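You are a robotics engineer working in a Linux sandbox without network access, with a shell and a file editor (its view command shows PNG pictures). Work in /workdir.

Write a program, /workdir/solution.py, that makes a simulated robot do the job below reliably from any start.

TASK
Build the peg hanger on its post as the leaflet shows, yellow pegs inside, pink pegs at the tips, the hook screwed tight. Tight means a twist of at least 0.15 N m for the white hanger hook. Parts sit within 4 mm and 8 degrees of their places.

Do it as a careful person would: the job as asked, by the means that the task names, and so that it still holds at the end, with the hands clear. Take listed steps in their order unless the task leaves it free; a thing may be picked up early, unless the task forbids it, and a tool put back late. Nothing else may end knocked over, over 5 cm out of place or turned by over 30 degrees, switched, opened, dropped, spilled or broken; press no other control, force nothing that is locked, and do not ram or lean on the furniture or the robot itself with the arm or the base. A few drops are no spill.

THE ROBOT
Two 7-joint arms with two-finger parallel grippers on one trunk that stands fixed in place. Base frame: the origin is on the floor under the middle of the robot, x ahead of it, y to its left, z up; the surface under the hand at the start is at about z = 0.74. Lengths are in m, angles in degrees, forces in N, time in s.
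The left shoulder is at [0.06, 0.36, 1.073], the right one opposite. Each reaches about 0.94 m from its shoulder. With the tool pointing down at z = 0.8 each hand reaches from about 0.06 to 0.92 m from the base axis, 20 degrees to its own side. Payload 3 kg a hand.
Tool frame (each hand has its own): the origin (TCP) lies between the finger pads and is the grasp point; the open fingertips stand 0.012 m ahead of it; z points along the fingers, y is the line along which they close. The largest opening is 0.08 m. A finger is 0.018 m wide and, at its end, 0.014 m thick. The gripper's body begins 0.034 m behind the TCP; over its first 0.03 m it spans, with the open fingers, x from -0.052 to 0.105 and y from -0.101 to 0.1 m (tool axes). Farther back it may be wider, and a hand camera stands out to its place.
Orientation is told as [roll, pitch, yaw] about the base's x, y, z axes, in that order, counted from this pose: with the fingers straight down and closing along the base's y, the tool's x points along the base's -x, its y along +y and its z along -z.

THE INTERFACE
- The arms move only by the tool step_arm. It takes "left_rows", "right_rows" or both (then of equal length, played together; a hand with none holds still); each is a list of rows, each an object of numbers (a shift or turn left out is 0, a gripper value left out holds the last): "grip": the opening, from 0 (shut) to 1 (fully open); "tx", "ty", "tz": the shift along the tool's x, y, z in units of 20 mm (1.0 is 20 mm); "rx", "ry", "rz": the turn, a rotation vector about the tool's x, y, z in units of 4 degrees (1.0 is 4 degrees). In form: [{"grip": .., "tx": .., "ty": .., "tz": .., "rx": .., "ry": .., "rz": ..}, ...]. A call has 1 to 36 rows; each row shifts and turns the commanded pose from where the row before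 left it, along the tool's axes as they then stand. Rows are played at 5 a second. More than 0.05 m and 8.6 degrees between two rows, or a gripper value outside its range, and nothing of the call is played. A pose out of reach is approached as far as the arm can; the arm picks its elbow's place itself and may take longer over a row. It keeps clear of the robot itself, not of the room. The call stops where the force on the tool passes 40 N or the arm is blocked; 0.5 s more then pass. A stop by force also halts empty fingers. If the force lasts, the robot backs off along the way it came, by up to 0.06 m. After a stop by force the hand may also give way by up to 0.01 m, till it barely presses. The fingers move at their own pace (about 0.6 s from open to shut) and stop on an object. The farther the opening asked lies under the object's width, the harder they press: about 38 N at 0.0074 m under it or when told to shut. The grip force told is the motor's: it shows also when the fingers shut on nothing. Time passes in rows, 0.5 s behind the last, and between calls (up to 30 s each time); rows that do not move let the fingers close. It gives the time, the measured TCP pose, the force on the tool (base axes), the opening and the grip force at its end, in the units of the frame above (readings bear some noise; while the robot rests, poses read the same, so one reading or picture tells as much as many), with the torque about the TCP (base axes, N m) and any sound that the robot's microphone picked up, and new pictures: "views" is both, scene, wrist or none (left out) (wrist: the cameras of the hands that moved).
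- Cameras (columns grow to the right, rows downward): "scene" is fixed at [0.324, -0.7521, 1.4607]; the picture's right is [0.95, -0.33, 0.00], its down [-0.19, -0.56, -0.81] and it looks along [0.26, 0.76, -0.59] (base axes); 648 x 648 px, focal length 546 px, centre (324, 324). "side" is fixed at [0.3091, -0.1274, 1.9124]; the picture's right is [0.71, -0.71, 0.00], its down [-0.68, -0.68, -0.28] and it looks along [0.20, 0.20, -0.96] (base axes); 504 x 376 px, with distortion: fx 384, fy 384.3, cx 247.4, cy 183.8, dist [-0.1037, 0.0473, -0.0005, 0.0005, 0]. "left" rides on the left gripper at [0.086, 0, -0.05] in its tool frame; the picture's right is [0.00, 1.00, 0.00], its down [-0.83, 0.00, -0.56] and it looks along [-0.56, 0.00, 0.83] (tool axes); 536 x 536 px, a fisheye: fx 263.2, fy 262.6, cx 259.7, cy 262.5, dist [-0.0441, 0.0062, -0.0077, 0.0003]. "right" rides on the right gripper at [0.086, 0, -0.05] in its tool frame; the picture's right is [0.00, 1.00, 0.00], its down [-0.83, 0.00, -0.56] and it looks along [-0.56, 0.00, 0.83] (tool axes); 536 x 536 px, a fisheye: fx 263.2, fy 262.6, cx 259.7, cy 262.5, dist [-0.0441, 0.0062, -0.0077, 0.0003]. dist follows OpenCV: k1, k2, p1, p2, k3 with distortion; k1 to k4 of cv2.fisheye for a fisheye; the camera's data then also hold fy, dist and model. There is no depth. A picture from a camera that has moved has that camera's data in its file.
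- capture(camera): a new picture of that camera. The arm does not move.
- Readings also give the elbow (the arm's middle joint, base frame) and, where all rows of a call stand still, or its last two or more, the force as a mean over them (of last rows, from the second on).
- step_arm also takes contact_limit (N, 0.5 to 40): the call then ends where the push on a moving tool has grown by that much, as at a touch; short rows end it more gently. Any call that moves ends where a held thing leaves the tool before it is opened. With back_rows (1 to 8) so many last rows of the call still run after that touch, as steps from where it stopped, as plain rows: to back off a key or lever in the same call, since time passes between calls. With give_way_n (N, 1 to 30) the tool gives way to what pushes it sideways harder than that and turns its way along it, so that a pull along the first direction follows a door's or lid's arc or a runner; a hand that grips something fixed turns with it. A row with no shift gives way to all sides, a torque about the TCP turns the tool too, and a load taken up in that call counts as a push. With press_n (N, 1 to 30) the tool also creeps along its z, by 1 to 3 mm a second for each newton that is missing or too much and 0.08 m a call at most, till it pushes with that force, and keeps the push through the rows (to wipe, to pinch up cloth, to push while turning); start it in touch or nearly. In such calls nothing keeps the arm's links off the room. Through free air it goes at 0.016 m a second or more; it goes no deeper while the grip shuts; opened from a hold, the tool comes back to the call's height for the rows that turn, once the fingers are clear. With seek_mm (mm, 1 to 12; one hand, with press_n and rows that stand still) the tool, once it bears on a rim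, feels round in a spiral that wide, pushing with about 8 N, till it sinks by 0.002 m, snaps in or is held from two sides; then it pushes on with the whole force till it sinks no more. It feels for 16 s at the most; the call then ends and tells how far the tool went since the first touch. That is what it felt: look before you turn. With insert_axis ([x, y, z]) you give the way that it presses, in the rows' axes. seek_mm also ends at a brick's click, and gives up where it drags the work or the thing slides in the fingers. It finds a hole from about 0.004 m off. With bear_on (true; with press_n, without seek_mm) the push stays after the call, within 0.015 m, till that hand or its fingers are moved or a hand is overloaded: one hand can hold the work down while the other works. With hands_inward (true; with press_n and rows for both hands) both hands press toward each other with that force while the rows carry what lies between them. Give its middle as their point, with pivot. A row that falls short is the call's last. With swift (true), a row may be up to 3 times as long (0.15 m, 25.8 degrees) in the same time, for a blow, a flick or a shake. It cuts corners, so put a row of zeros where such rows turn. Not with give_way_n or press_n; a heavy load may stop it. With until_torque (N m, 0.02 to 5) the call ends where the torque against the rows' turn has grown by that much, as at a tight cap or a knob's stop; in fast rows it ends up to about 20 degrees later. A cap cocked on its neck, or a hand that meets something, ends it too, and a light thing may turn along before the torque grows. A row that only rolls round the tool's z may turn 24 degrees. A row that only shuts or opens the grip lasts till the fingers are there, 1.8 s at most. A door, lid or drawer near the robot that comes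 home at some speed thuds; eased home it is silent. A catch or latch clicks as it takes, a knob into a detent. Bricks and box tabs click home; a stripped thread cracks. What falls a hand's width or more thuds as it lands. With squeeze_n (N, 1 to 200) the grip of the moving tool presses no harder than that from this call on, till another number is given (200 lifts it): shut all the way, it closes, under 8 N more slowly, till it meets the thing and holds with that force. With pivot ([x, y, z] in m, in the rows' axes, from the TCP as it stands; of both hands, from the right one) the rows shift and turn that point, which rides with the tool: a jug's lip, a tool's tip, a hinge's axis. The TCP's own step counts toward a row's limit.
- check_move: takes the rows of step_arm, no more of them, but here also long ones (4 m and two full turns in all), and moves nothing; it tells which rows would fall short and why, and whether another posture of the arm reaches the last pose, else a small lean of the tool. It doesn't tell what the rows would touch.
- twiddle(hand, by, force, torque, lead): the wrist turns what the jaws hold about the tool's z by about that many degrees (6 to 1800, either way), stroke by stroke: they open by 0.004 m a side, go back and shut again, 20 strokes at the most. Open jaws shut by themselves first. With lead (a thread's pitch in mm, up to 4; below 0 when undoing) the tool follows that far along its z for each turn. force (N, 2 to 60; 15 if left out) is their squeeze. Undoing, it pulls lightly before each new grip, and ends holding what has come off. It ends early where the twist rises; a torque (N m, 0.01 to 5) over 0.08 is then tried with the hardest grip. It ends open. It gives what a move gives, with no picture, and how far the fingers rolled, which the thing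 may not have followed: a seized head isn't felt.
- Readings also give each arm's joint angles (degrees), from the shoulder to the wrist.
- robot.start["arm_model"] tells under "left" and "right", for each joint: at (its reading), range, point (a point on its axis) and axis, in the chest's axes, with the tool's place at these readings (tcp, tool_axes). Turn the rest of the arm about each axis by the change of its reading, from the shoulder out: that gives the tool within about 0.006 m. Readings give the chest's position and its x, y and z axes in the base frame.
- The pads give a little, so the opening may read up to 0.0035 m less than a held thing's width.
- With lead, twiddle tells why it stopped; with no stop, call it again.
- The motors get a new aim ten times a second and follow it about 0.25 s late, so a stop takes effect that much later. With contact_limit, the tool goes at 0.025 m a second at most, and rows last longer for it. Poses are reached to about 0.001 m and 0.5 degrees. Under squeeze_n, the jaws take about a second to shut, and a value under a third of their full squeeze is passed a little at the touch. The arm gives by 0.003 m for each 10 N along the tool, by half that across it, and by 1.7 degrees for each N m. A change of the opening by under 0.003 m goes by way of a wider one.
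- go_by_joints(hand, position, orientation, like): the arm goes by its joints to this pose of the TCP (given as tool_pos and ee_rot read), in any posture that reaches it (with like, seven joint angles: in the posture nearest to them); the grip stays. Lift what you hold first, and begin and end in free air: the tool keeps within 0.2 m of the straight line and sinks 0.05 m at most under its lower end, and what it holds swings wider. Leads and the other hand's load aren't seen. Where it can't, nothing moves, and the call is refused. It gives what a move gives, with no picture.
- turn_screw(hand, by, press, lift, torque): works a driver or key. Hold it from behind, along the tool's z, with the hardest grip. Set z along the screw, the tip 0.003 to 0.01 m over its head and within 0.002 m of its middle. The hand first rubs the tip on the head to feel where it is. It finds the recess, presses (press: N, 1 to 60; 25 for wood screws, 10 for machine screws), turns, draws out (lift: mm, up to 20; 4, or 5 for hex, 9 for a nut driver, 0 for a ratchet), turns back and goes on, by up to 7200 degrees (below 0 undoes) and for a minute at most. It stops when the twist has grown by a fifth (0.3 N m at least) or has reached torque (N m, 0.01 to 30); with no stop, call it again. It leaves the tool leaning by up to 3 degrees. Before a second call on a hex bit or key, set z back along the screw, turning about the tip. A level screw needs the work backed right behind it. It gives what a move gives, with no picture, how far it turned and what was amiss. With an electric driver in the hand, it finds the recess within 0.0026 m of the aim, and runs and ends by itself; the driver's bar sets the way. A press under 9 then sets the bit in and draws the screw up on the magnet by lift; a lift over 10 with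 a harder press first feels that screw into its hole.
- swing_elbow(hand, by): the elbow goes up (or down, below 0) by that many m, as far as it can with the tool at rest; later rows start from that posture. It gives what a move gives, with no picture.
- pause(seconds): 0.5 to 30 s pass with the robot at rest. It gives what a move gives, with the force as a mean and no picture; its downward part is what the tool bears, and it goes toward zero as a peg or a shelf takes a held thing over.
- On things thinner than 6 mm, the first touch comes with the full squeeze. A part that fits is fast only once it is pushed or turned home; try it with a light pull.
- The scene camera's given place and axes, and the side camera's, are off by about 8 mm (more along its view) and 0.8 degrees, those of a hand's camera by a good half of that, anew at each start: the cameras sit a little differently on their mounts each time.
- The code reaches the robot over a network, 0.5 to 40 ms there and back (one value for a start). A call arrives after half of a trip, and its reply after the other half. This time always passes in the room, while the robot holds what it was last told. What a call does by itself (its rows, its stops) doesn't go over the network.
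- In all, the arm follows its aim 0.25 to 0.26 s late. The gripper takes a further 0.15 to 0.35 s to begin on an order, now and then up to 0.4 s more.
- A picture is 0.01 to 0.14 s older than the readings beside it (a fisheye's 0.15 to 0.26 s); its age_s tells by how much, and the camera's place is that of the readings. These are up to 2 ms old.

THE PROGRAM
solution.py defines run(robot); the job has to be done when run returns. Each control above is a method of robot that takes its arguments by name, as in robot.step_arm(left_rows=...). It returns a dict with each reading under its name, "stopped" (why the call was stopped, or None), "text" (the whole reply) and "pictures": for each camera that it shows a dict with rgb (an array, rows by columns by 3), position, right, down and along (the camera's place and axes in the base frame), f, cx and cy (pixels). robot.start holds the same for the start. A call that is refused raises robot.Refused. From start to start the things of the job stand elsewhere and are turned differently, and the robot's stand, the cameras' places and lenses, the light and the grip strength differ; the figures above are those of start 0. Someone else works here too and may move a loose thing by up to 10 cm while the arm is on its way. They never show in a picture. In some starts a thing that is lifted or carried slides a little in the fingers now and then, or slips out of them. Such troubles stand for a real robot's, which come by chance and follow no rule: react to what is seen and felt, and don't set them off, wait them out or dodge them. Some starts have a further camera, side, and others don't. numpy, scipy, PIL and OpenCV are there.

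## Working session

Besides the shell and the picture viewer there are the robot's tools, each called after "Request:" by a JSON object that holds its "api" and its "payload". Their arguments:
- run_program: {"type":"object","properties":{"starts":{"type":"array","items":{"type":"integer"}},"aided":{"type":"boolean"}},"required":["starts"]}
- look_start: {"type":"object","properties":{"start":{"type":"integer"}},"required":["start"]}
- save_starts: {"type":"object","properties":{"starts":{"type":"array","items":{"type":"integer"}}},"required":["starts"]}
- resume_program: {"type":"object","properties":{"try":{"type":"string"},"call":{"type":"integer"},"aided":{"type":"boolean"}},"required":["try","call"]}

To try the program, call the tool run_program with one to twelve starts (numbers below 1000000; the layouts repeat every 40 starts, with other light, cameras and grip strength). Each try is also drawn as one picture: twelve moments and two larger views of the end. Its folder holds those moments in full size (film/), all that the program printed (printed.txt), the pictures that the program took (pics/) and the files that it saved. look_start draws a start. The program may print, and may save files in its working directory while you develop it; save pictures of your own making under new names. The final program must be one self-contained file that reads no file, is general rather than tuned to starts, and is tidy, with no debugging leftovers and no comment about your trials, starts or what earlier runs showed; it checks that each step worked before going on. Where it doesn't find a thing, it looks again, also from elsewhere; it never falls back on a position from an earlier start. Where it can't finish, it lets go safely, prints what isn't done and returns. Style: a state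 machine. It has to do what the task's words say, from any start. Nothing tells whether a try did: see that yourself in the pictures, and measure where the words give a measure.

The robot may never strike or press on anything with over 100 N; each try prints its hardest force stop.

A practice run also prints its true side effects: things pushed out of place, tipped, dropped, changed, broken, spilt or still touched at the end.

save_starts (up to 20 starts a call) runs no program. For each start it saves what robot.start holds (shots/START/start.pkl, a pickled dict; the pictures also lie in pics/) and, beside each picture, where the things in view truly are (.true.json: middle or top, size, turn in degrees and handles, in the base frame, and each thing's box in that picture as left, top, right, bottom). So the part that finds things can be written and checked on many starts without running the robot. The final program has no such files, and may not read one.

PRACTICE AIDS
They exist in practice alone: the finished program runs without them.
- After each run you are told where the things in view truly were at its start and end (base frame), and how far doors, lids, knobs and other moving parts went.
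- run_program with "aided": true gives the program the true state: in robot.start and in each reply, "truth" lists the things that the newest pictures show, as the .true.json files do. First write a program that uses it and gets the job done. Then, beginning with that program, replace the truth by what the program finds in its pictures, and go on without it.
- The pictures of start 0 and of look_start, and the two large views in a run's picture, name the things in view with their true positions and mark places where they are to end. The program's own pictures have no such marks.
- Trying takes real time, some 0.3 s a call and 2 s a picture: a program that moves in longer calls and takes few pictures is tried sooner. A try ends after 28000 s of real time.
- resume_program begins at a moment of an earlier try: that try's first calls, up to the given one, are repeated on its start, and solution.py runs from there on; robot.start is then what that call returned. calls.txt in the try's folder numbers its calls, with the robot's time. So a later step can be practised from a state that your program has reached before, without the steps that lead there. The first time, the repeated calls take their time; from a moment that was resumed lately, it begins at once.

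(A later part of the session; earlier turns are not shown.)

```bash
cd /workdir && wc -l src/* && ls dev && cat src/10_basics.py
```

```text
   116 src/10_basics.py
   275 src/20_shapes.py
   404 src/30_vision.py
   327 src/40_hand.py
   308 src/50_plan.py
   435 src/55_model.py
   484 src/60_job.py
  2349 total
a.png
b.png
base.py
build.py
col.py
ed.py
ev.sh
fit0.py
g1.py
g1.txt
g2.txt
gen.py
harness.py
holds.py
holdviews.py
ik.py
layouts.pkl
lib.py
m_left0.png
m_left1.png
m_right0.png
m_right1.png
m_scene0.png
m_scene1.png
o1.py
p0.pkl
pegtones.npy
post.py
s1.txt
s2.txt
show.py
sim.py
simall.sh
t1.py
t10.py
t11.py
t12.py
t13.py
t14.py
t15.py
t16.py
t17.py
t18.py
t19.py
t2.py
t20.py
t21.py
t22.py
t23.py
t24.py
t25.py
t26.py
t27.py
t28.py
t29.py
t3.py
t30.py
t31.py
t32.py
t33.py
t34.py
t35.py
t36.py
t37.py
t38.py
t39.py
t4.py
t40.py
t41.py
t42.py
t43.py
t44.py
t45.py
t5.py
t50.py
t51.py
t52.py
t53.py
t54.py
t55.py
t56.py
t57.py
t6.py
t7.py
t8.py
t9.py
top.py
tries.py
view.py
why.py
x_a.py
x_b.py
x_drop.py
x_drop2.py
x_plan1.py
x_stop.py
x_survey.py
"""Builds the peg hanger on its post: hub, six arms, hook, yellow pegs, pink pegs.

The hand cameras are calibrated on the post and find every part by fitting its outline.
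A state machine (class Job) then takes one part at a time from where it lies to its seat.
Lengths are in metres and angles in degrees; shapes are drawn in millimetres.
"""
import collections
import contextlib
import functools
import itertools

import cv2
import numpy as np
from scipy.ndimage import gaussian_filter, gaussian_filter1d, label, maximum_filter1d
from scipy.optimize import least_squares
from scipy.spatial import ConvexHull
from scipy.spatial.transform import Rotation

MM = 0.001
TABLE = 0.74
EYE = np.eye(4)
DOWN = np.diag([-1.0, 1.0, -1.0, 1.0])


class Setback(Exception):
    """A step did not work; the job goes on from a fresh look."""


# ---------------------------------------------------------------- poses (4 x 4 matrices)

def shift(x=0.0, y=0.0, z=0.0):
    pose = np.eye(4)
    pose[:3, 3] = x, y, z
    return pose


def turn(x=0.0, y=0.0, z=0.0):
    """The turn by a rotation vector."""
    pose = np.eye(4)
    pose[:3, :3] = cv2.Rodrigues(np.radians([x, y, z]))[0]
    return pose


def swing(start, end):
    """The least turn that takes one direction to another."""
    hinge = np.cross(start, end) + [1e-9, 0, 0]
    return turn(*unit(hinge) * np.degrees(np.arctan2(norm(hinge), np.dot(start, end))))


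def framed(origin, axes):
    pose = shift(*origin)
    pose[:3, :3] = Rotation.from_matrix(np.transpose(axes)).as_matrix()
    return pose


def inverse(pose):
    back = np.eye(4)
    back[:3, :3] = pose[:3, :3].T
    back[:3, 3] = -pose[:3, 3] @ pose[:3, :3]
    return back


def carried(pose, points):
    return np.asarray(points) @ pose[:3, :3].T + pose[:3, 3]


def spot(pose):
    return pose[:3, 3]


def rotation_of(pose):
    return Rotation.from_matrix(pose[:3, :3]).as_rotvec(degrees=True)


def yaw_of(pose):
    return np.degrees(np.arctan2(pose[1, 0], pose[0, 0]))


def lean_of(pose):
    return np.degrees(np.arccos(np.clip(pose[2, 2], -1, 1)))


def plumbed(tool):
    """A tool pose turned about its origin, by the least angle, to point straight down."""
    return shift(*spot(tool)) @ swing(tool[:3, 2], [0, 0, -1]) @ shift(*-spot(tool)) @ tool


def raised(pose, height):
    return shift(z=height) @ pose


def nudged(pose, by):
    """The pose after a shift (mm) and a turn in its own axes."""
    return pose @ shift(*np.multiply(by[:3], MM)) @ turn(*by[3:6])


def apart(one, other):
    """The distance and the angle between two poses."""
    step = inverse(one) @ other
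    return norm(spot(step)), norm(rotation_of(step))


def norm(vectors):
    return np.linalg.norm(vectors, axis=-1)


def unit(vectors):
    return vectors / (norm(vectors)[..., None] + 1e-12)


def wrapped(angle, period=360.0):
    return (angle + period / 2) % period - period / 2


def first(item):
    return item[0]
```

```bash
cd /workdir && cat src/20_shapes.py
```

```text
# ---------------------------------------------------------------- shapes

class Shape:
    """A thing as convex solids, with the edges that a camera can see of it."""

    def __init__(self, name, colour, period=360, spacing=3.0):
        self.name, self.colour, self.period, self.spacing = name, colour, period, spacing
        self.edges = np.zeros((0, 7))
        self.cloud = np.zeros((0, 3))
        self.solids, self.corners = [], []

    def line(self, start, end, radius=0.0):
        """Samples of a straight edge or, with a radius, of the axis of a rod."""
        start, end = np.array(start, float), np.array(end, float)
        length = norm(end - start)
        count = int(np.clip(length / self.spacing, 1, 20))
        margin = min(1.5, length / 4)
        along = margin + (np.arange(count) + 0.5) / count * (length - 2 * margin)
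        way = unit(end - start)
        self.samples(start + along[:, None] * way, np.tile(way, (count, 1)), radius)

    def samples(self, points, ways, radius=0.0):
        rows = np.c_[points * MM, ways, np.full(len(points), radius * MM)]
        self.edges = np.r_[self.edges, rows]

    def rim(self, outline, z):
        for start, end in zip(outline, np.roll(outline, 1, 0)):
            self.line([*start, z], [*end, z])

    def solid(self, outline, bottom, top, at=EYE):
        """An upright prism over a counterclockwise outline."""
        sides = np.roll(outline, -1, 0) - outline
        flat = unit(np.c_[sides[:, 1], -sides[:, 0], np.zeros(len(sides))])
        normals = np.r_[flat, [[0, 0, 1], [0, 0, -1]]] @ at[:3, :3].T
        depths = np.r_[(flat[:, :2] * outline).sum(1), top, -bottom] * MM + normals @ spot(at)
        corners = carried(at, stacked(outline, [bottom, top]) * MM)
        self.corners.append(corners)
        self.solids.append((normals, depths, corners.mean(0), norm(corners - corners.mean(0)).max()))
        ring = np.concatenate([np.linspace(start, start + side, int(norm(side) // 7) + 1, False)
                               for start, side in zip(outline, sides)])
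        middle = outline.mean(0)
        scales = np.linspace(0, 1, int(norm(outline - middle).min() // 9) + 1, False)[1:]
        lid = [middle[None]] + [middle + (ring[::round(1.6 / scale)] - middle) * scale for scale in scales]
        levels = np.linspace(bottom, top, int((top - bottom) // 12) + 2)
        points = np.r_[stacked(ring, levels), stacked(np.concatenate(lid), [bottom, top] if len(outline) > 12 else [top])]
        self.cloud = np.r_[self.cloud, carried(at, points * MM)]

    def prism(self, outline, bottom, top):
        self.rim(outline, bottom)
        self.rim(outline, top)
        for corner in outline:
            self.line([*corner, bottom], [*corner, top])
        self.solid(outline, bottom, top)

    def cylinder(self, radius, bottom, top):
        circle = polygon(radius, int(12 + 1.2 * radius))
        ways = unit(np.c_[-circle[:, 1], circle[:, 0], np.zeros(len(circle))])
        for z in (bottom, top):
            self.samples(stacked(circle, [z]), ways)
        if top - bottom > 6:
            self.line([0, 0, bottom], [0, 0, top], radius)
        self.solid(polygon(radius, 32 if radius > 20 else 12), bottom, top)

    def wire(self, path, radius):
        """A round wire along a path of (x, z) points."""
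        for (x0, z0), (x1, z1) in zip(path, path[1:]):
            self.line([x0, 0, z0], [x1, 0, z1], radius)
            at = shift(x0 * MM, 0, z0 * MM) @ turn(y=np.degrees(np.arctan2(x1 - x0, z1 - z0)))
            self.solid(polygon(0.9 * radius, 6), 0, np.hypot(x1 - x0, z1 - z0), at)

    def outline(self, eye):
        """Edge points and their directions, as seen from an eye in the shape's frame."""
        points, ways, radii = self.edges[:, :3], self.edges[:, 3:6], self.edges[:, 6:]
        rods = radii[:, 0] > 0
        across = np.cross(ways[rods], eye - points[rods])
        sine = np.minimum(radii[rods] / norm(across)[:, None], 0.9)
        side = radii[rods] * np.sqrt(1 - sine ** 2) * unit(across)
        front = points[rods] + radii[rods] * sine * np.cross(unit(across), ways[rods])
        return (np.r_[points[~rods], front + side, front - side],
                np.r_[ways[~rods], ways[rods], ways[rods]])

    def hides(self, points, eye, skin=0.0):
        """Which points the solids, grown by a skin, hide from the eye."""
        hidden = np.zeros(len(points), bool)
        rays = eye - points
        ways = unit(rays)
        for normals, depths, middle, size in self.solids:
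            sight = eye - middle
            near = np.flatnonzero(sight @ sight - (ways @ sight) ** 2 < (size + 2 * MM) ** 2)
            if len(near):
                rate = rays[near] @ normals.T + 1e-15
                where = (depths + skin - points[near] @ normals.T) / rate
                enters, leaves = np.where(rate > 0, 0, where).max(1), np.where(rate > 0, where, 1).min(1)
                hidden[near] |= np.maximum(enters, 0) < np.minimum(leaves, 1)
        return hidden

    def centre(self):
        """The centre of mass."""
        volumes = [ConvexHull(corners).volume for corners in self.corners]
        return np.average([corners.mean(0) for corners in self.corners], 0, volumes)

    def rests(self):
        """Distinct poses in which the shape rests steadily on the plane z = 0, the lowest first."""
        planes = ConvexHull(np.concatenate(self.corners)).equations
        heights, rests = -planes @ [*self.centre, 1], []
        for height, plane in sorted(zip(heights, planes), key=first):
            steady = (planes @ [*self.centre + height * plane[:3], 1]).max() < 1e-5
            if steady and height < 0.045 and all(rest[2, :3] @ plane[:3] > -0.93 for rest in rests):
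                rests.append(shift(z=-plane[3]) @ swing(plane[:3], [0, 0, -1]))
        return rests

    @property
    def middle(self):
        return (self.cloud.min(0) + self.cloud.max(0)) / 2

    @property
    def foot(self):
        """The point of the shape's axis that enters a seat first."""
        return np.array([0, 0, self.cloud[:, 2].min()])

    def bottom(self, pose):
        return carried(pose, self.cloud)[:, 2].min()

    def boxes(self):
        """The solids' bounding boxes, as lowest and highest corners."""
        return np.array([[corners.min(0), corners.max(0)] for corners in self.corners])


def polygon(radius, count):
    angles = np.arange(count) * 2 * np.pi / count
    return radius * np.c_[np.cos(angles), np.sin(angles)]


def oblong(length, width, x=0.0, y=0.0):
    return np.array([[-1, -1], [1, -1], [1, 1], [-1, 1]]) * [length / 2, width / 2] + [x, y]


def stacked(outline, levels):
    return np.concatenate([np.c_[outline, np.full(len(outline), z)] for z in levels])


def post_shape():
    shape = Shape("post", "grey", 90)
    shape.prism(oblong(100, 100), 0, 5)
    shape.cylinder(14, 5, 73.6)
    shape.cylinder(46.8, 73.6, 77.6)
    shape.prism(polygon(9.25, 6), 77.6, 88)
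    return shape


def spigot_shape():
    """The hexagon on top of the post."""
    shape = Shape("spigot", "grey", 60)
    shape.prism(polygon(9.25, 6), 77.6, 88)
    return shape


def hub_shape():
    shape = Shape("hub", "white", 60)
    shape.cylinder(46, 0, 14)
    shape.cylinder(50, 14, 18)
    shape.cylinder(10, 18, 34)
    shape.cylinder(5.7, 34, 50)
    shape.rim(polygon(9.75, 6)[:, ::-1], 0)
    for angle in range(0, 360, 60):
        shape.prism(oblong(14, 6, 36) @ turn(z=angle)[:2, :2].T, 18, 34.6)
        shape.rim(oblong(11, 3, 36) @ turn(z=angle)[:2, :2].T, 36)
    return shape


def arm_shape():
    """The origin is under the socket; x runs to the tip."""
    shape = Shape("arm", "blue", spacing=2.0)
    shape.prism(oblong(21, 16, 0.1), 0, 20)
    shape.prism(oblong(111.4, 16, 66.3), 0, 9.8)
    for z in (0, 20):
        shape.rim(oblong(14.5, 6.5), z)
    for x, z in itertools.product(SLOTS.values(), (0, 9.8)):
        shape.rim(oblong(14.8, 9.7, x), z)
    return shape


def hook_shape():
    shape = Shape("hook", "white")
    shape.cylinder(45, 0, 4.4)
    shape.cylinder(15, 4.4, 24.3)
    arc = np.radians(np.linspace(-15, 235, 21))
    shape.wire(np.c_[20.7 * np.cos(arc), RING + 20.7 * np.sin(arc)], 4.35)
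    shape.wire([[0, 24.3], [0, 38]], 4.35)
    return shape


def peg_shape(colour):
    """The origin is under the head; the shank, with its window and its pivot, points down."""
    shape = Shape(colour + " peg", colour, 180, 1.5)
    shape.prism(oblong(20.2, 14), 0.4, 9.6)
    shape.solid(oblong(12.6, 8.5), -47, 0.4)
    shape.solid(oblong(8.4, 8.5), -PEG_DEPTH, -47)
    shape.rim(oblong(8.4, 8.5), -PEG_DEPTH)
    flank = (6.9, 0), (6.9, -14.3), (6.33, -33.6), (6.55, -46.8), (4.2, -PEG_DEPTH)
    for (side, y), ((x0, z0), (x1, z1)) in itertools.product(oblong(2, 8.5), zip(flank, flank[1:])):
        shape.line([side * x0, y, z0], [side * x1, y, z1])
    for y in (-4.25, 4.25):
        shape.line([-3.8, y, -14.3], [3.8, y, -14.3])
        for x, z in polygon(1, 8):
            shape.samples(np.array([[2.55 * x, y, 2.55 * z - 33.6]]), np.array([[-z, 0, x]]))
    return shape


def rack_shape():
    shape = Shape("rack", None, 180, 6.0)
    shape.solid(oblong(184, 150), 0, RACK_TOP)
    return shape


@functools.cache
def rack_top_shape(filled):
    """The rack's top, with peg heads in the holes that are filled."""
    shape = Shape("rack's top", "yellow or pink", 180 if all(filled) else 360, 6.0)
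    shape.rim(oblong(184, 150), RACK_TOP)
    for hole, full in zip(HOLES, filled):
        if full:
            shape.prism(oblong(14, 20.2, *spot(hole)[:2] / MM), RACK_TOP + 0.4, RACK_TOP + 9.6)
        else:
            shape.rim(oblong(9.7, 14.8, *spot(hole)[:2] / MM), RACK_TOP)
    return shape


def leaflet_shape():
    """A leaning sheet on a flat foot; the origin is under the middle of its lower edge."""
    shape = Shape("leaflet", "white", spacing=12.0)
    corners = carried(SHEET, stacked(oblong(297, 420, 148.5), [0]) * MM) / MM
    for start, end in zip(corners, np.roll(corners, 1, 0)):
        shape.line(start, end)
    shape.solid(oblong(297, 420, 148.5), -2, 0, SHEET)
    shape.solid(oblong(195, 420, 102), 0, 3)
    return shape


SHEET = shift(z=7 * MM) @ turn(y=-60)
SLOTS = {"yellow": 60.1, "pink": 108.2}
RING = 69.7
PEG_DEPTH = 58.0
RACK_TOP = 63.0
HOLES = [shift(x * 46.1 * MM, y * 50 * MM, RACK_TOP * MM) @ turn(z=90)
         for x in (-1.5, -0.5, 0.5, 1.5) for y in (-1, 0, 1)]
POST, HUB, ARM, HOOK = post_shape(), hub_shape(), arm_shape(), hook_shape()
SPIGOT, RACK, LEAFLET = spigot_shape(), rack_shape(), leaflet_shape()
PEGS = {colour: peg_shape(colour) for colour in SLOTS}


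class Part:
    """A thing where it is believed to be, and the seat that it is in, if any."""

    def __init__(self, shape, pose, seat=None):
        self.shape, self.pose, self.seat = shape, pose, seat

    @property
    def middle(self):
        return carried(self.pose, self.shape.middle)

    @property
    def lengthwise(self):
        return self.pose[:3, np.ptp(self.shape.cloud, axis=0).argmax()]

    def points(self):
        return carried(self.pose, self.shape.cloud)

    def hides(self, points, eye, skin):
        back = inverse(self.pose)
        return self.shape.hides(carried(back, points), carried(back, eye), skin)
```

```bash
cd /workdir && cat src/30_vision.py
```

```text
# ---------------------------------------------------------------- pictures

MOUNT = shift(0.086, 0, -0.05) @ turn(y=-34.25) @ turn(z=90)


def gripper_shape(width):
    """The fingers and the body of a gripper, in the tool's frame."""
    shape = Shape("gripper", None)
    shape.solid(oblong(46, 206), -60, -34)
    for side in (-1, 1):
        for inner, outer, back, front in ((0, 14, -6, 12), (2, 20, -14, -6), (6, 26, -34, -14)):
            middle = side * (width / MM + inner + outer) / 2
            shape.solid(oblong(19 if front > 0 else 22, outer - inner, 0, middle), back, front)
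    return shape


def ramp(value, middle, half):
    return np.clip((value - middle) / half, -1, 1)


class View:
    """A picture of a hand camera, with the hand as it then stood."""

    def __init__(self, picture, hand):
        self.lens = {key: picture[key] for key in ("f", "fy", "cx", "cy", "dist")}
        self.image = picture["rgb"].astype(np.float32)
        self.hand, self.tool = hand, hand.pose
        self.gripper = Part(gripper_shape(hand.width), hand.pose)
        logs = np.log(cv2.GaussianBlur(self.image, (0, 0), 0.7) + 6)
        self.tone = np.dstack([logs[..., 1], logs[..., 0] - logs[..., 1], logs[..., 2] - logs[..., 1]])
        self.wood = self.table_tone()

    @property
    def camera(self):
        return self.tool @ self.hand.mount

    def project(self, points, camera=None):
        local = carried(inverse(self.camera if camera is None else camera), points)
        off_axis = norm(local[..., :2]) + 1e-12
        angle = np.minimum(np.arctan2(off_axis, local[..., 2]), 1.4)
        bent = angle * np.polyval([*self.lens["dist"][::-1], 1], angle ** 2)
        return (local[..., :2] * (bent / off_axis)[..., None] * [self.lens["f"], self.lens["fy"]]
                + [self.lens["cx"], self.lens["cy"]])

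    def shows(self, points, camera=None):
        """Which points lie in the picture and are not behind the gripper."""
        camera = self.camera if camera is None else camera
        inside = norm(self.project(points, camera) - [self.lens["cx"], self.lens["cy"]]) < 0.95 * self.lens["f"]
        inside[inside] = ~self.gripper.hides(points[inside], spot(camera), 1.2 * MM)
        return inside

    def table_tone(self):
        """Brightness, redness and blueness of the wood that the picture shows."""
        points = np.mgrid[0.34:0.9:0.015, -0.45:0.5:0.015, TABLE:TABLE:1j].reshape(3, -1).T
        points = points[self.shows(points)]
        points = points[np.argsort(norm(points - spot(self.camera)))[:1200]]
        tones = sample(self.tone, self.project(points)[None])[0]
        if self.hand.wood is None:
            return np.median(tones, 0)
        alike = tones[norm(tones[:, 1:] - self.hand.wood[1:]) < 0.12]
        return np.median(alike, 0) if len(alike) > 60 else self.hand.wood

    def likeness(self, colour, pixels):
        """From -1 to 1: how much these pixels have the colour. It is judged against the wood, but for glare."""
        tone = sample(self.tone, pixels)
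        light, red, blue = np.moveaxis(tone - self.wood, -1, 0)
        bright, rosy, cool = np.moveaxis(tone, -1, 0)
        tests = {
            "blue": [ramp(blue - red, 0.72, 0.2), ramp(-red, 0.2, 0.1)],
            "grey": [ramp(blue - red - 0.25 * light, 0.32, 0.1), ramp(red - blue, -0.95, 0.15)],
            "white": [ramp(light + 0.7 * (blue - red), 0.3, 0.2), ramp(red - blue, -0.55, 0.1),
                      ramp(-red, 0.03, 0.05), ramp(blue, -0.05, 0.08)],
            "yellow": [ramp(-blue - 0.7 * red, 0.3, 0.15), ramp(red, -0.4, 0.1)],
            "pink": [ramp(blue + red, 0.45, 0.15), ramp(red, 0.1, 0.1), ramp(blue, 0.15, 0.1)],
            "glaring yellow": [ramp(bright, 5.5, 0.04), ramp(-cool - 2 * rosy, 0.2, 0.08)],
            "glaring pink": [ramp(bright + rosy, 5.5, 0.04), ramp(rosy, 0.1, 0.06), ramp(cool, 0.08, 0.06)],
        }
        return np.max([np.min(tests[name], 0) for name in colour.split(" or ")], 0)

    def edges_near(self, pixels, normals, radius, colour):
        """For each pixel, the offset along its normal to the best edge and that edge's strength.

        An edge of a brightly coloured thing must have that colour on one side.
        """
        steps = np.arange(-radius - 2, radius + 2.01, 0.5)
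        lines = pixels[:, None] + steps[:, None] * normals[:, None]
        along = normals[:, None, ::-1] * [1, -1]
        profile = sum(sample(self.image, lines + k * along, cv2.INTER_CUBIC) for k in (-1, 0, 1)) / 3
        slope = 2 * norm(gaussian_filter1d(profile, 1.2, axis=1, order=1))
        inner, reach = slope[:, 1:-1], steps[1:-1] / radius
        peaks = (inner > slope[:, 2:]) & (inner >= slope[:, :-2]) & (abs(reach) <= 1)
        if colour in ("blue", "yellow", "pink"):
            peaks &= maximum_filter1d(self.likeness(colour, lines), 9, axis=1)[:, 1:-1] > -0.5
        merit = peaks * np.sqrt(inner) * np.exp(-reach ** 2)
        best, rows = merit.argmax(1) + 1, np.arange(len(pixels))
        before, top, after = (slope[rows, best + k] for k in (-1, 0, 1))
        offsets = steps[best] + 0.25 * (before - after) / np.minimum(before - 2 * top + after, -1e-6)
        return offsets, top * peaks.any(1)


def sample(image, pixels, how=cv2.INTER_LINEAR):
    return cv2.remap(image, np.ascontiguousarray(pixels, np.float32), None, how)


# ---------------------------------------------------------------- fitting outlines

COARSE = (8, 5, 3, 2, 1.5, 1.5)
FINE = (4, 2.5, 1.5, 1.5)


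def align(shape, views, locate, spreads, radii, others=(), start=0.0):
    """Fits a shape's edges to the views.

    locate(values, view) gives the camera's and the shape's pose; spreads tells how far
    each value may stray from zero. Returns the values and the share of edges that match.
    """
    spreads = np.array(spreads, float)
    free = np.flatnonzero(spreads)
    values, prior = np.zeros(len(spreads)) + start, np.diag(spreads[free] ** -2)
    for radius in radii:
        terms = [edge_terms(shape, view, locate, values, free, radius, others) for view in views]
        slopes, offsets, weights = (np.concatenate(column) for column in zip(*terms))
        if np.count_nonzero(weights) < 8:
            return values, 0.0
        step = np.zeros(len(free))
        for _ in range(8):
            misses = offsets - slopes @ step
            trust = weights / (1 + (misses / max(radius / 4, 0.35)) ** 2)
            step = np.linalg.solve(slopes.T @ (slopes * trust[:, None]) + prior,
                                   slopes.T @ (trust * offsets) - prior @ values[free])
        values[free] += step
    return values, np.sum((weights > 0) & (abs(misses) < 0.7)) / (len(weights) + 4)


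def edge_terms(shape, view, locate, values, free, radius, others):
    camera, pose = locate(values, view)
    eye = carried(inverse(pose), spot(camera))
    points, ways = shape.outline(eye)
    seen = ~shape.hides(points, eye, -0.15 * MM) & view.shows(carried(pose, points), camera)
    for other in others:
        seen[seen] = ~other.hides(carried(pose, points[seen]), spot(camera), 0.0)
    if not seen.any():
        return np.zeros((0, len(free))), np.zeros(0), np.zeros(0)
    points, ways = points[seen], ways[seen]
    pixels = view.project(carried(pose, points), camera)
    normals = unit(view.project(carried(pose, points + 1e-4 * ways), camera) - pixels)[:, ::-1] * [-1, 1]
    offsets, strengths = view.edges_near(pixels, normals, radius, shape.colour)
    slopes = []
    for probe in 0.01 * np.eye(len(values))[free]:
        camera, pose = locate(values + probe, view)
        slopes.append(((view.project(carried(pose, points), camera) - pixels) * normals).sum(1) / 0.01)
    return np.transpose(slopes), offsets, (strengths > 4) * np.minimum(strengths / 20, 1)


def fit(shape, pose, views, spreads, radii=COARSE, others=(), axes=None, rounds=0):
    """The pose at which the shape matches the views best, and how well it does.

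    The spreads (mm and degrees) count along the given axes, else along the shape's own.
    In each further round the fit starts anew from poses around the best one so far.
    """
    axes = pose if axes is None else axes
    relative, spreads = inverse(axes) @ pose, np.array(spreads, float)

    def attempt(start):
        values, match = align(shape, views, lambda values, view: (view.camera, nudged(axes, values) @ relative),
                              spreads, radii, others, start)
        return match - 0.012 * np.sum((values / (spreads + 1e-9)) ** 2), match, values

    best, steps = attempt(0.0), np.diag(1.3 * spreads)[spreads >= 1.5]
    for _ in range(rounds):
        rival = max((attempt(best[2] + step) for step in np.r_[steps, -steps, np.zeros((1, 6))]), key=first)
        if rival[0] < best[0] + 0.02:
            break
        best = rival
    return nudged(axes, best[2]) @ relative, best[1]


def calibrate(hand, post, views):
    """Sets how the hand's camera sits; returns the post's pose and how well all views agree.

    A post that stands square to the robot, as far as the views can tell, is taken to be square.
    """
    sightings = []
    for view in views:
        chart = Chart(view, POST.colour, spot(post)[:2] - 0.2, spot(post)[:2] + 0.2, TABLE, ())
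        pose, match = fit(POST, chart.best_shift(POST, post, 0.03)[1], [view], (5, 5, 6, 0, 0, 2))
        if match > LIKELY:
            sightings.append((view, carried(inverse(view.camera) @ pose, POST.middle)))
    if len(sightings) < 3:
        return post, 0.0
    skew = wrapped(yaw_of(post), 90)
    square = abs(skew) < 3.5
    post = post @ turn(z=-skew * square)
    spreads = np.array([5, 5, 5, 0.5, 0.5, 0.5, 10, 10, 1e-3, 1e-3, 1e-3, 1e-3 if square else 1])

    def locate(values, view):
        return view.tool @ nudged(MOUNT, values[:6]), nudged(post, values[6:])

    def misses(values):
        places = [(carried(camera, point), carried(pose, POST.middle))
                  for view, point in sightings for camera, pose in [locate(values, view)]]
        return np.r_[np.diff(places, axis=1).ravel() / MM, values / spreads]

    rough = least_squares(misses, np.zeros(12), loss="soft_l1").x
    fine, match = align(POST, views, lambda values, view: locate(rough + values, view), spreads, COARSE[1:])
    hand.mount = nudged(MOUNT, (rough + fine)[:6])
    log("calib", hand.side, len(sightings), rough.round(2), (rough + fine).round(2), round(match, 2))  #DEV
    return nudged(post, (rough + fine)[6:]), match


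# ---------------------------------------------------------------- searching

ON_TABLE = (5, 5, 0, 0, 0, 6)


class Chart:
    """How much of a colour a view shows over a patch of a level plane."""

    def __init__(self, view, colour, low, high, level, others, cell=2 * MM):
        self.low, self.level, self.cell, self.eye = np.array(low), level, cell, spot(view.camera)
        counts = np.ceil((np.array(high) - low) / cell / 3).astype(int) * 3
        self.points = np.dstack([*np.indices(counts) * cell + self.low[:, None, None], np.full(counts, level)])
        coarse = self.points[1::3, 1::3].reshape(-1, 3)
        seen = view.shows(coarse)
        for other in others:
            seen[seen] = ~other.hides(coarse[seen], self.eye, MM)
        self.seen = np.kron(seen.reshape(counts // 3), np.ones((3, 3), bool))
        self.values = np.float32(self.seen * (view.likeness(colour, view.project(self.points)) + 1) / 2)

    def shadow(self, shape, pose):
        """The corners of each solid as the eye sees them on the plane, in cells."""
        polygons = []
        for corners in shape.corners:
            rays = carried(pose, corners) - self.eye
            ground = self.eye[:2] + rays[:, :2] * (self.level - self.eye[2]) / np.minimum(rays[:, 2:], -0.02)
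            polygons.append((ground - self.low) / self.cell)
        return polygons

    def best_shift(self, shape, pose, radius):
        """Shifts the pose to where the shape's silhouette covers the colour best."""
        polygons, slack, band = self.shadow(shape, pose), int(radius / self.cell), 4
        corner = np.floor(np.concatenate(polygons).min(0)).astype(int) - band - 1
        size = np.ceil(np.concatenate(polygons).max(0)).astype(int) + band + 2 - corner
        if size.max() > 300:
            return 0.0, pose
        inside = painted([polygon - corner for polygon in polygons], size)
        around = cv2.dilate(inside, np.ones((2 * band + 1,) * 2)) - inside
        crop = np.float32([[1, 0, slack - corner[1]], [0, 1, slack - corner[0]]])
        window = cv2.warpAffine(self.values, crop, tuple(int(n) for n in size[::-1] + 2 * slack))
        scores = cv2.matchTemplate(window, inside / inside.sum() - around / around.sum(), cv2.TM_CCORR)
        cells = np.subtract(np.unravel_index(scores.argmax(), scores.shape), slack)
        nearer = (self.eye[2] - carried(pose, shape.middle)[2]) / (self.eye[2] - self.level)
        return scores.max(), shift(*cells * self.cell * nearer) @ pose

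    def erase(self, shape, pose):
        self.values *= 1 - cv2.dilate(painted(self.shadow(shape, pose), self.values.shape), np.ones((5, 5)))


def painted(polygons, size):
    image = np.zeros(size, np.uint8)
    for points in polygons:
        cv2.fillConvexPoly(image, cv2.convexHull(np.int32(points[:, ::-1] * 16)), 1, shift=4)
    return np.float32(image)


def search(view, shape, low, high, others=(), rests=(EYE,), level=TABLE, most=1):
    """Finds things of this shape in an area; returns their merits and poses, the best first."""
    chart = Chart(view, shape.colour, np.subtract(low, 0.08), np.add(high, 0.08), level, others)
    extent = np.ptp(shape.cloud, axis=0)
    scale = np.sqrt(np.prod(np.sort(extent)[1:])) / 3.5 / chart.cell
    allowed = np.float32(((chart.points[..., :2] > low) & (chart.points[..., :2] < high)).all(-1))
    found = []
    for _ in range(most + 3):
        blobs = cv2.GaussianBlur(chart.values, (0, 0), scale) - cv2.GaussianBlur(chart.values, (0, 0), 2 * scale)
        row, column = np.unravel_index((blobs * allowed).argmax(), blobs.shape)
        if (blobs * allowed).max() < 0.03 or sum(merit > SURE for merit, _ in found) >= most:
            break
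        merit, pose = best_pose(view, chart, shape, chart.points[row, column], rests, others)
        cv2.circle(allowed, (int(column), int(row)), int(2 * scale), 0, -1)
        if merit > LIKELY:
            chart.erase(shape, pose)
            found.append((merit, pose))
    return sorted(found, key=lambda item: -item[0])[:most]


def best_pose(view, chart, shape, seed, rests, others):
    """Tries the shape in every rest and heading near a seed point."""
    step = 6 if np.ptp(shape.cloud[:, 0]) > 0.12 else 15
    radius = max(0.05, np.ptp(shape.cloud[:, 1]) - 0.02)
    seed = seed + (chart.eye - seed) * shape.middle[2] / (chart.eye[2] - seed[2])
    guesses = []
    for rest in rests:
        centred = shift(*-carried(rest, shape.middle)[:2]) @ rest
        for yaw in range(0, shape.period if lean_of(rest) < 1 else 360, step):
            guesses.append(chart.best_shift(shape, shift(*seed[:2], chart.level) @ turn(z=yaw) @ centred, radius))
    guesses.sort(key=lambda guess: -guess[0])
    tried, best = [], (0.0, None)
    for score, guess in guesses:
        if len(tried) == 2 + 2 * len(rests) or score < max(0.2, 0.7 * guesses[0][0]):
            break
        if all(apart(guess, other)[1] > 14 for other in tried):
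            tried.append(guess)
            best = max(best, appraise(shape, guess, [view], [chart], ON_TABLE, others), key=first)
    return best


def appraise(shape, guess, views, charts, spreads, others):
    """Fits a guess; returns its merit, by edges and by colour, and the pose."""
    middle = carried(guess, shape.middle)
    near = [other for other in others if norm(other.middle - middle) < 0.3]
    pose, match = fit(shape, guess, views, spreads, COARSE[1:], near, shift(*middle))
    return match * (0.5 + 0.5 * np.median([chart.best_shift(shape, pose, 0)[0] for chart in charts])), pose


SURE, LIKELY = 0.5, 0.25


class Hull:
    """The cells of the space over a place that several views show in a colour that nothing known explains."""

    CELL, COUNTS = 4 * MM, (110, 110, 36)

    def __init__(self, views, colour, place, things):
        self.low = np.array([*place[:2] - np.multiply(self.COUNTS[:2], self.CELL / 2), TABLE + self.CELL / 2])
        points = (np.indices(self.COUNTS, np.float32).reshape(3, -1).T * self.CELL + self.low)
        votes = np.array([self.votes(view, colour, points, things) for view in views])
        likely = np.flatnonzero((votes > 0).sum(0) >= 1)
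        for view, cast in zip(views, votes):
            seen = view.shows(points[likely])
            for thing in things:
                seen[seen] = ~thing.hides(points[likely[seen]], spot(view.camera), MM)
            cast[likely[~seen]] = 0
        self.score = gaussian_filter(votes.sum(0).reshape(self.COUNTS), 0.7, mode="nearest")
        self.solid = (((votes > 0).sum(0) >= 2) & (votes.min(0) > -0.5)).reshape(self.COUNTS)

    @staticmethod
    def votes(view, colour, points, things):
        likeness = view.likeness(colour, np.dstack(np.indices(view.image.shape[:2])[::-1]))
        known = [view.project(carried(thing.pose, corners))[:, ::-1]
                 for thing in things if thing.shape.colour == colour for corners in thing.shape.corners]
        likeness[cv2.dilate(painted(known, likeness.shape), np.ones((7, 7))) > 0] = 0
        return sample(np.float32(likeness), view.project(points).reshape(Hull.COUNTS[0], -1, 2)).ravel()

    def lumps(self, most):
        """The cells of the largest lumps."""
        labels = label(gaussian_filter(np.float32(self.solid), 1.5) > 0.04)[0] * self.solid
        sizes = np.bincount(labels.ravel())[1:]
        return [np.argwhere(labels == index + 1) * self.CELL + self.low
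                for index in np.argsort(-sizes)[:most] if sizes[index] > 12]

    def guesses(self, shape, lump, count):
        """Different poses in which the shape lies well within the colour around a lump."""
        cloud = shape.cloud[::len(shape.cloud) // 50 + 1] - shape.cloud.mean(0)
        turns = Rotation.random(5000, random_state=0).as_matrix()
        turned = np.einsum("rij,pj->rpi", turns, cloud)
        best, places = np.full(len(turns), -np.inf), np.zeros((len(turns), 3))
        for step in itertools.product((-6, 0, 6), (-6, 0, 6), (-16, -8, 0)):
            middles = np.tile(lump.mean(0) + np.multiply(step, MM), (len(turns), 1))
            middles[:, 2] = np.maximum(middles[:, 2], TABLE - 2 * MM - turned[..., 2].min(1))
            cells = np.rint((turned + middles[:, None] - self.low) / self.CELL).astype(int)
            scores = self.score[tuple(np.clip(cells, 0, np.subtract(self.COUNTS, 1)).T)].mean(0)
            places[scores > best], best = middles[scores > best], np.maximum(best, scores)
        poses = []
        for index in np.argsort(-best)[:300]:
            pose = framed(places[index], turns[index].T) @ shift(*-shape.cloud.mean(0))
            alike = [pose @ turn(z=yaw) for yaw in range(0, 360, shape.period)]
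            if len(poses) < count and all(apart(twin, other)[1] > 28 for twin in alike for other in poses):
                poses.append(pose)
        return poses


def laid_down(shape, pose, levels):
    """The poses near this one in which the shape rests on a plane at one of the levels."""
    middle, poses = carried(pose, shape.middle), []
    for rest, level in itertools.product(shape.rests, levels):
        righting = swing(pose[:3, :3] @ rest[2, :3], [0, 0, 1])
        height = level + carried(rest, shape.middle)[2]
        if lean_of(righting) < 35 and abs(height - middle[2]) < 0.015:
            poses.append(shift(*middle[:2], height) @ righting @ shift(*-middle) @ pose)
    return poses


def search_around(views, shape, place, things, levels):
    """Finds things of this shape near a place, however they lie; returns merits and poses.

    A pose that rests on one of the levels is preferred to one that leans on something.
    """
    low, high = place[:2] - 0.2, place[:2] + 0.2
    charts = [Chart(view, shape.colour, low - 0.15, high + 0.15, TABLE, things) for view in views]
    rests = [rest for rest in shape.rests
             if (np.degrees(np.arctan2(rest[2, 1], rest[2, 0])) + 1) % 360 < shape.period or abs(rest[2, 2]) > 0.99]
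    resting = [pose for view in views for _, pose in search(view, shape, low, high, things, rests)]
    hull, leaning = Hull(views, shape.colour, place, things), []
    for lump in hull.lumps(2):
        guesses = hull.guesses(shape, lump, 40)
        guesses.sort(key=lambda pose: -sum(chart.best_shift(shape, pose, 0)[0] for chart in charts))
        fits = sorted((appraise(shape, pose, views, charts, (5, 5, 5, 10, 10, 10), things) for pose in guesses[:12]), key=first)
        resting += [pose for _, near in fits[-3:] for pose in laid_down(shape, near, levels)]
        leaning += [(0.85 * merit, pose) for merit, pose in fits[-1:]]
    found = leaning + [appraise(shape, pose, views, charts, ON_TABLE, things) for pose in resting]
    log("  around", shape.name, len(leaning), [(round(float(m), 2), say(P)) for m, P in found])  #DEV
    return found
```

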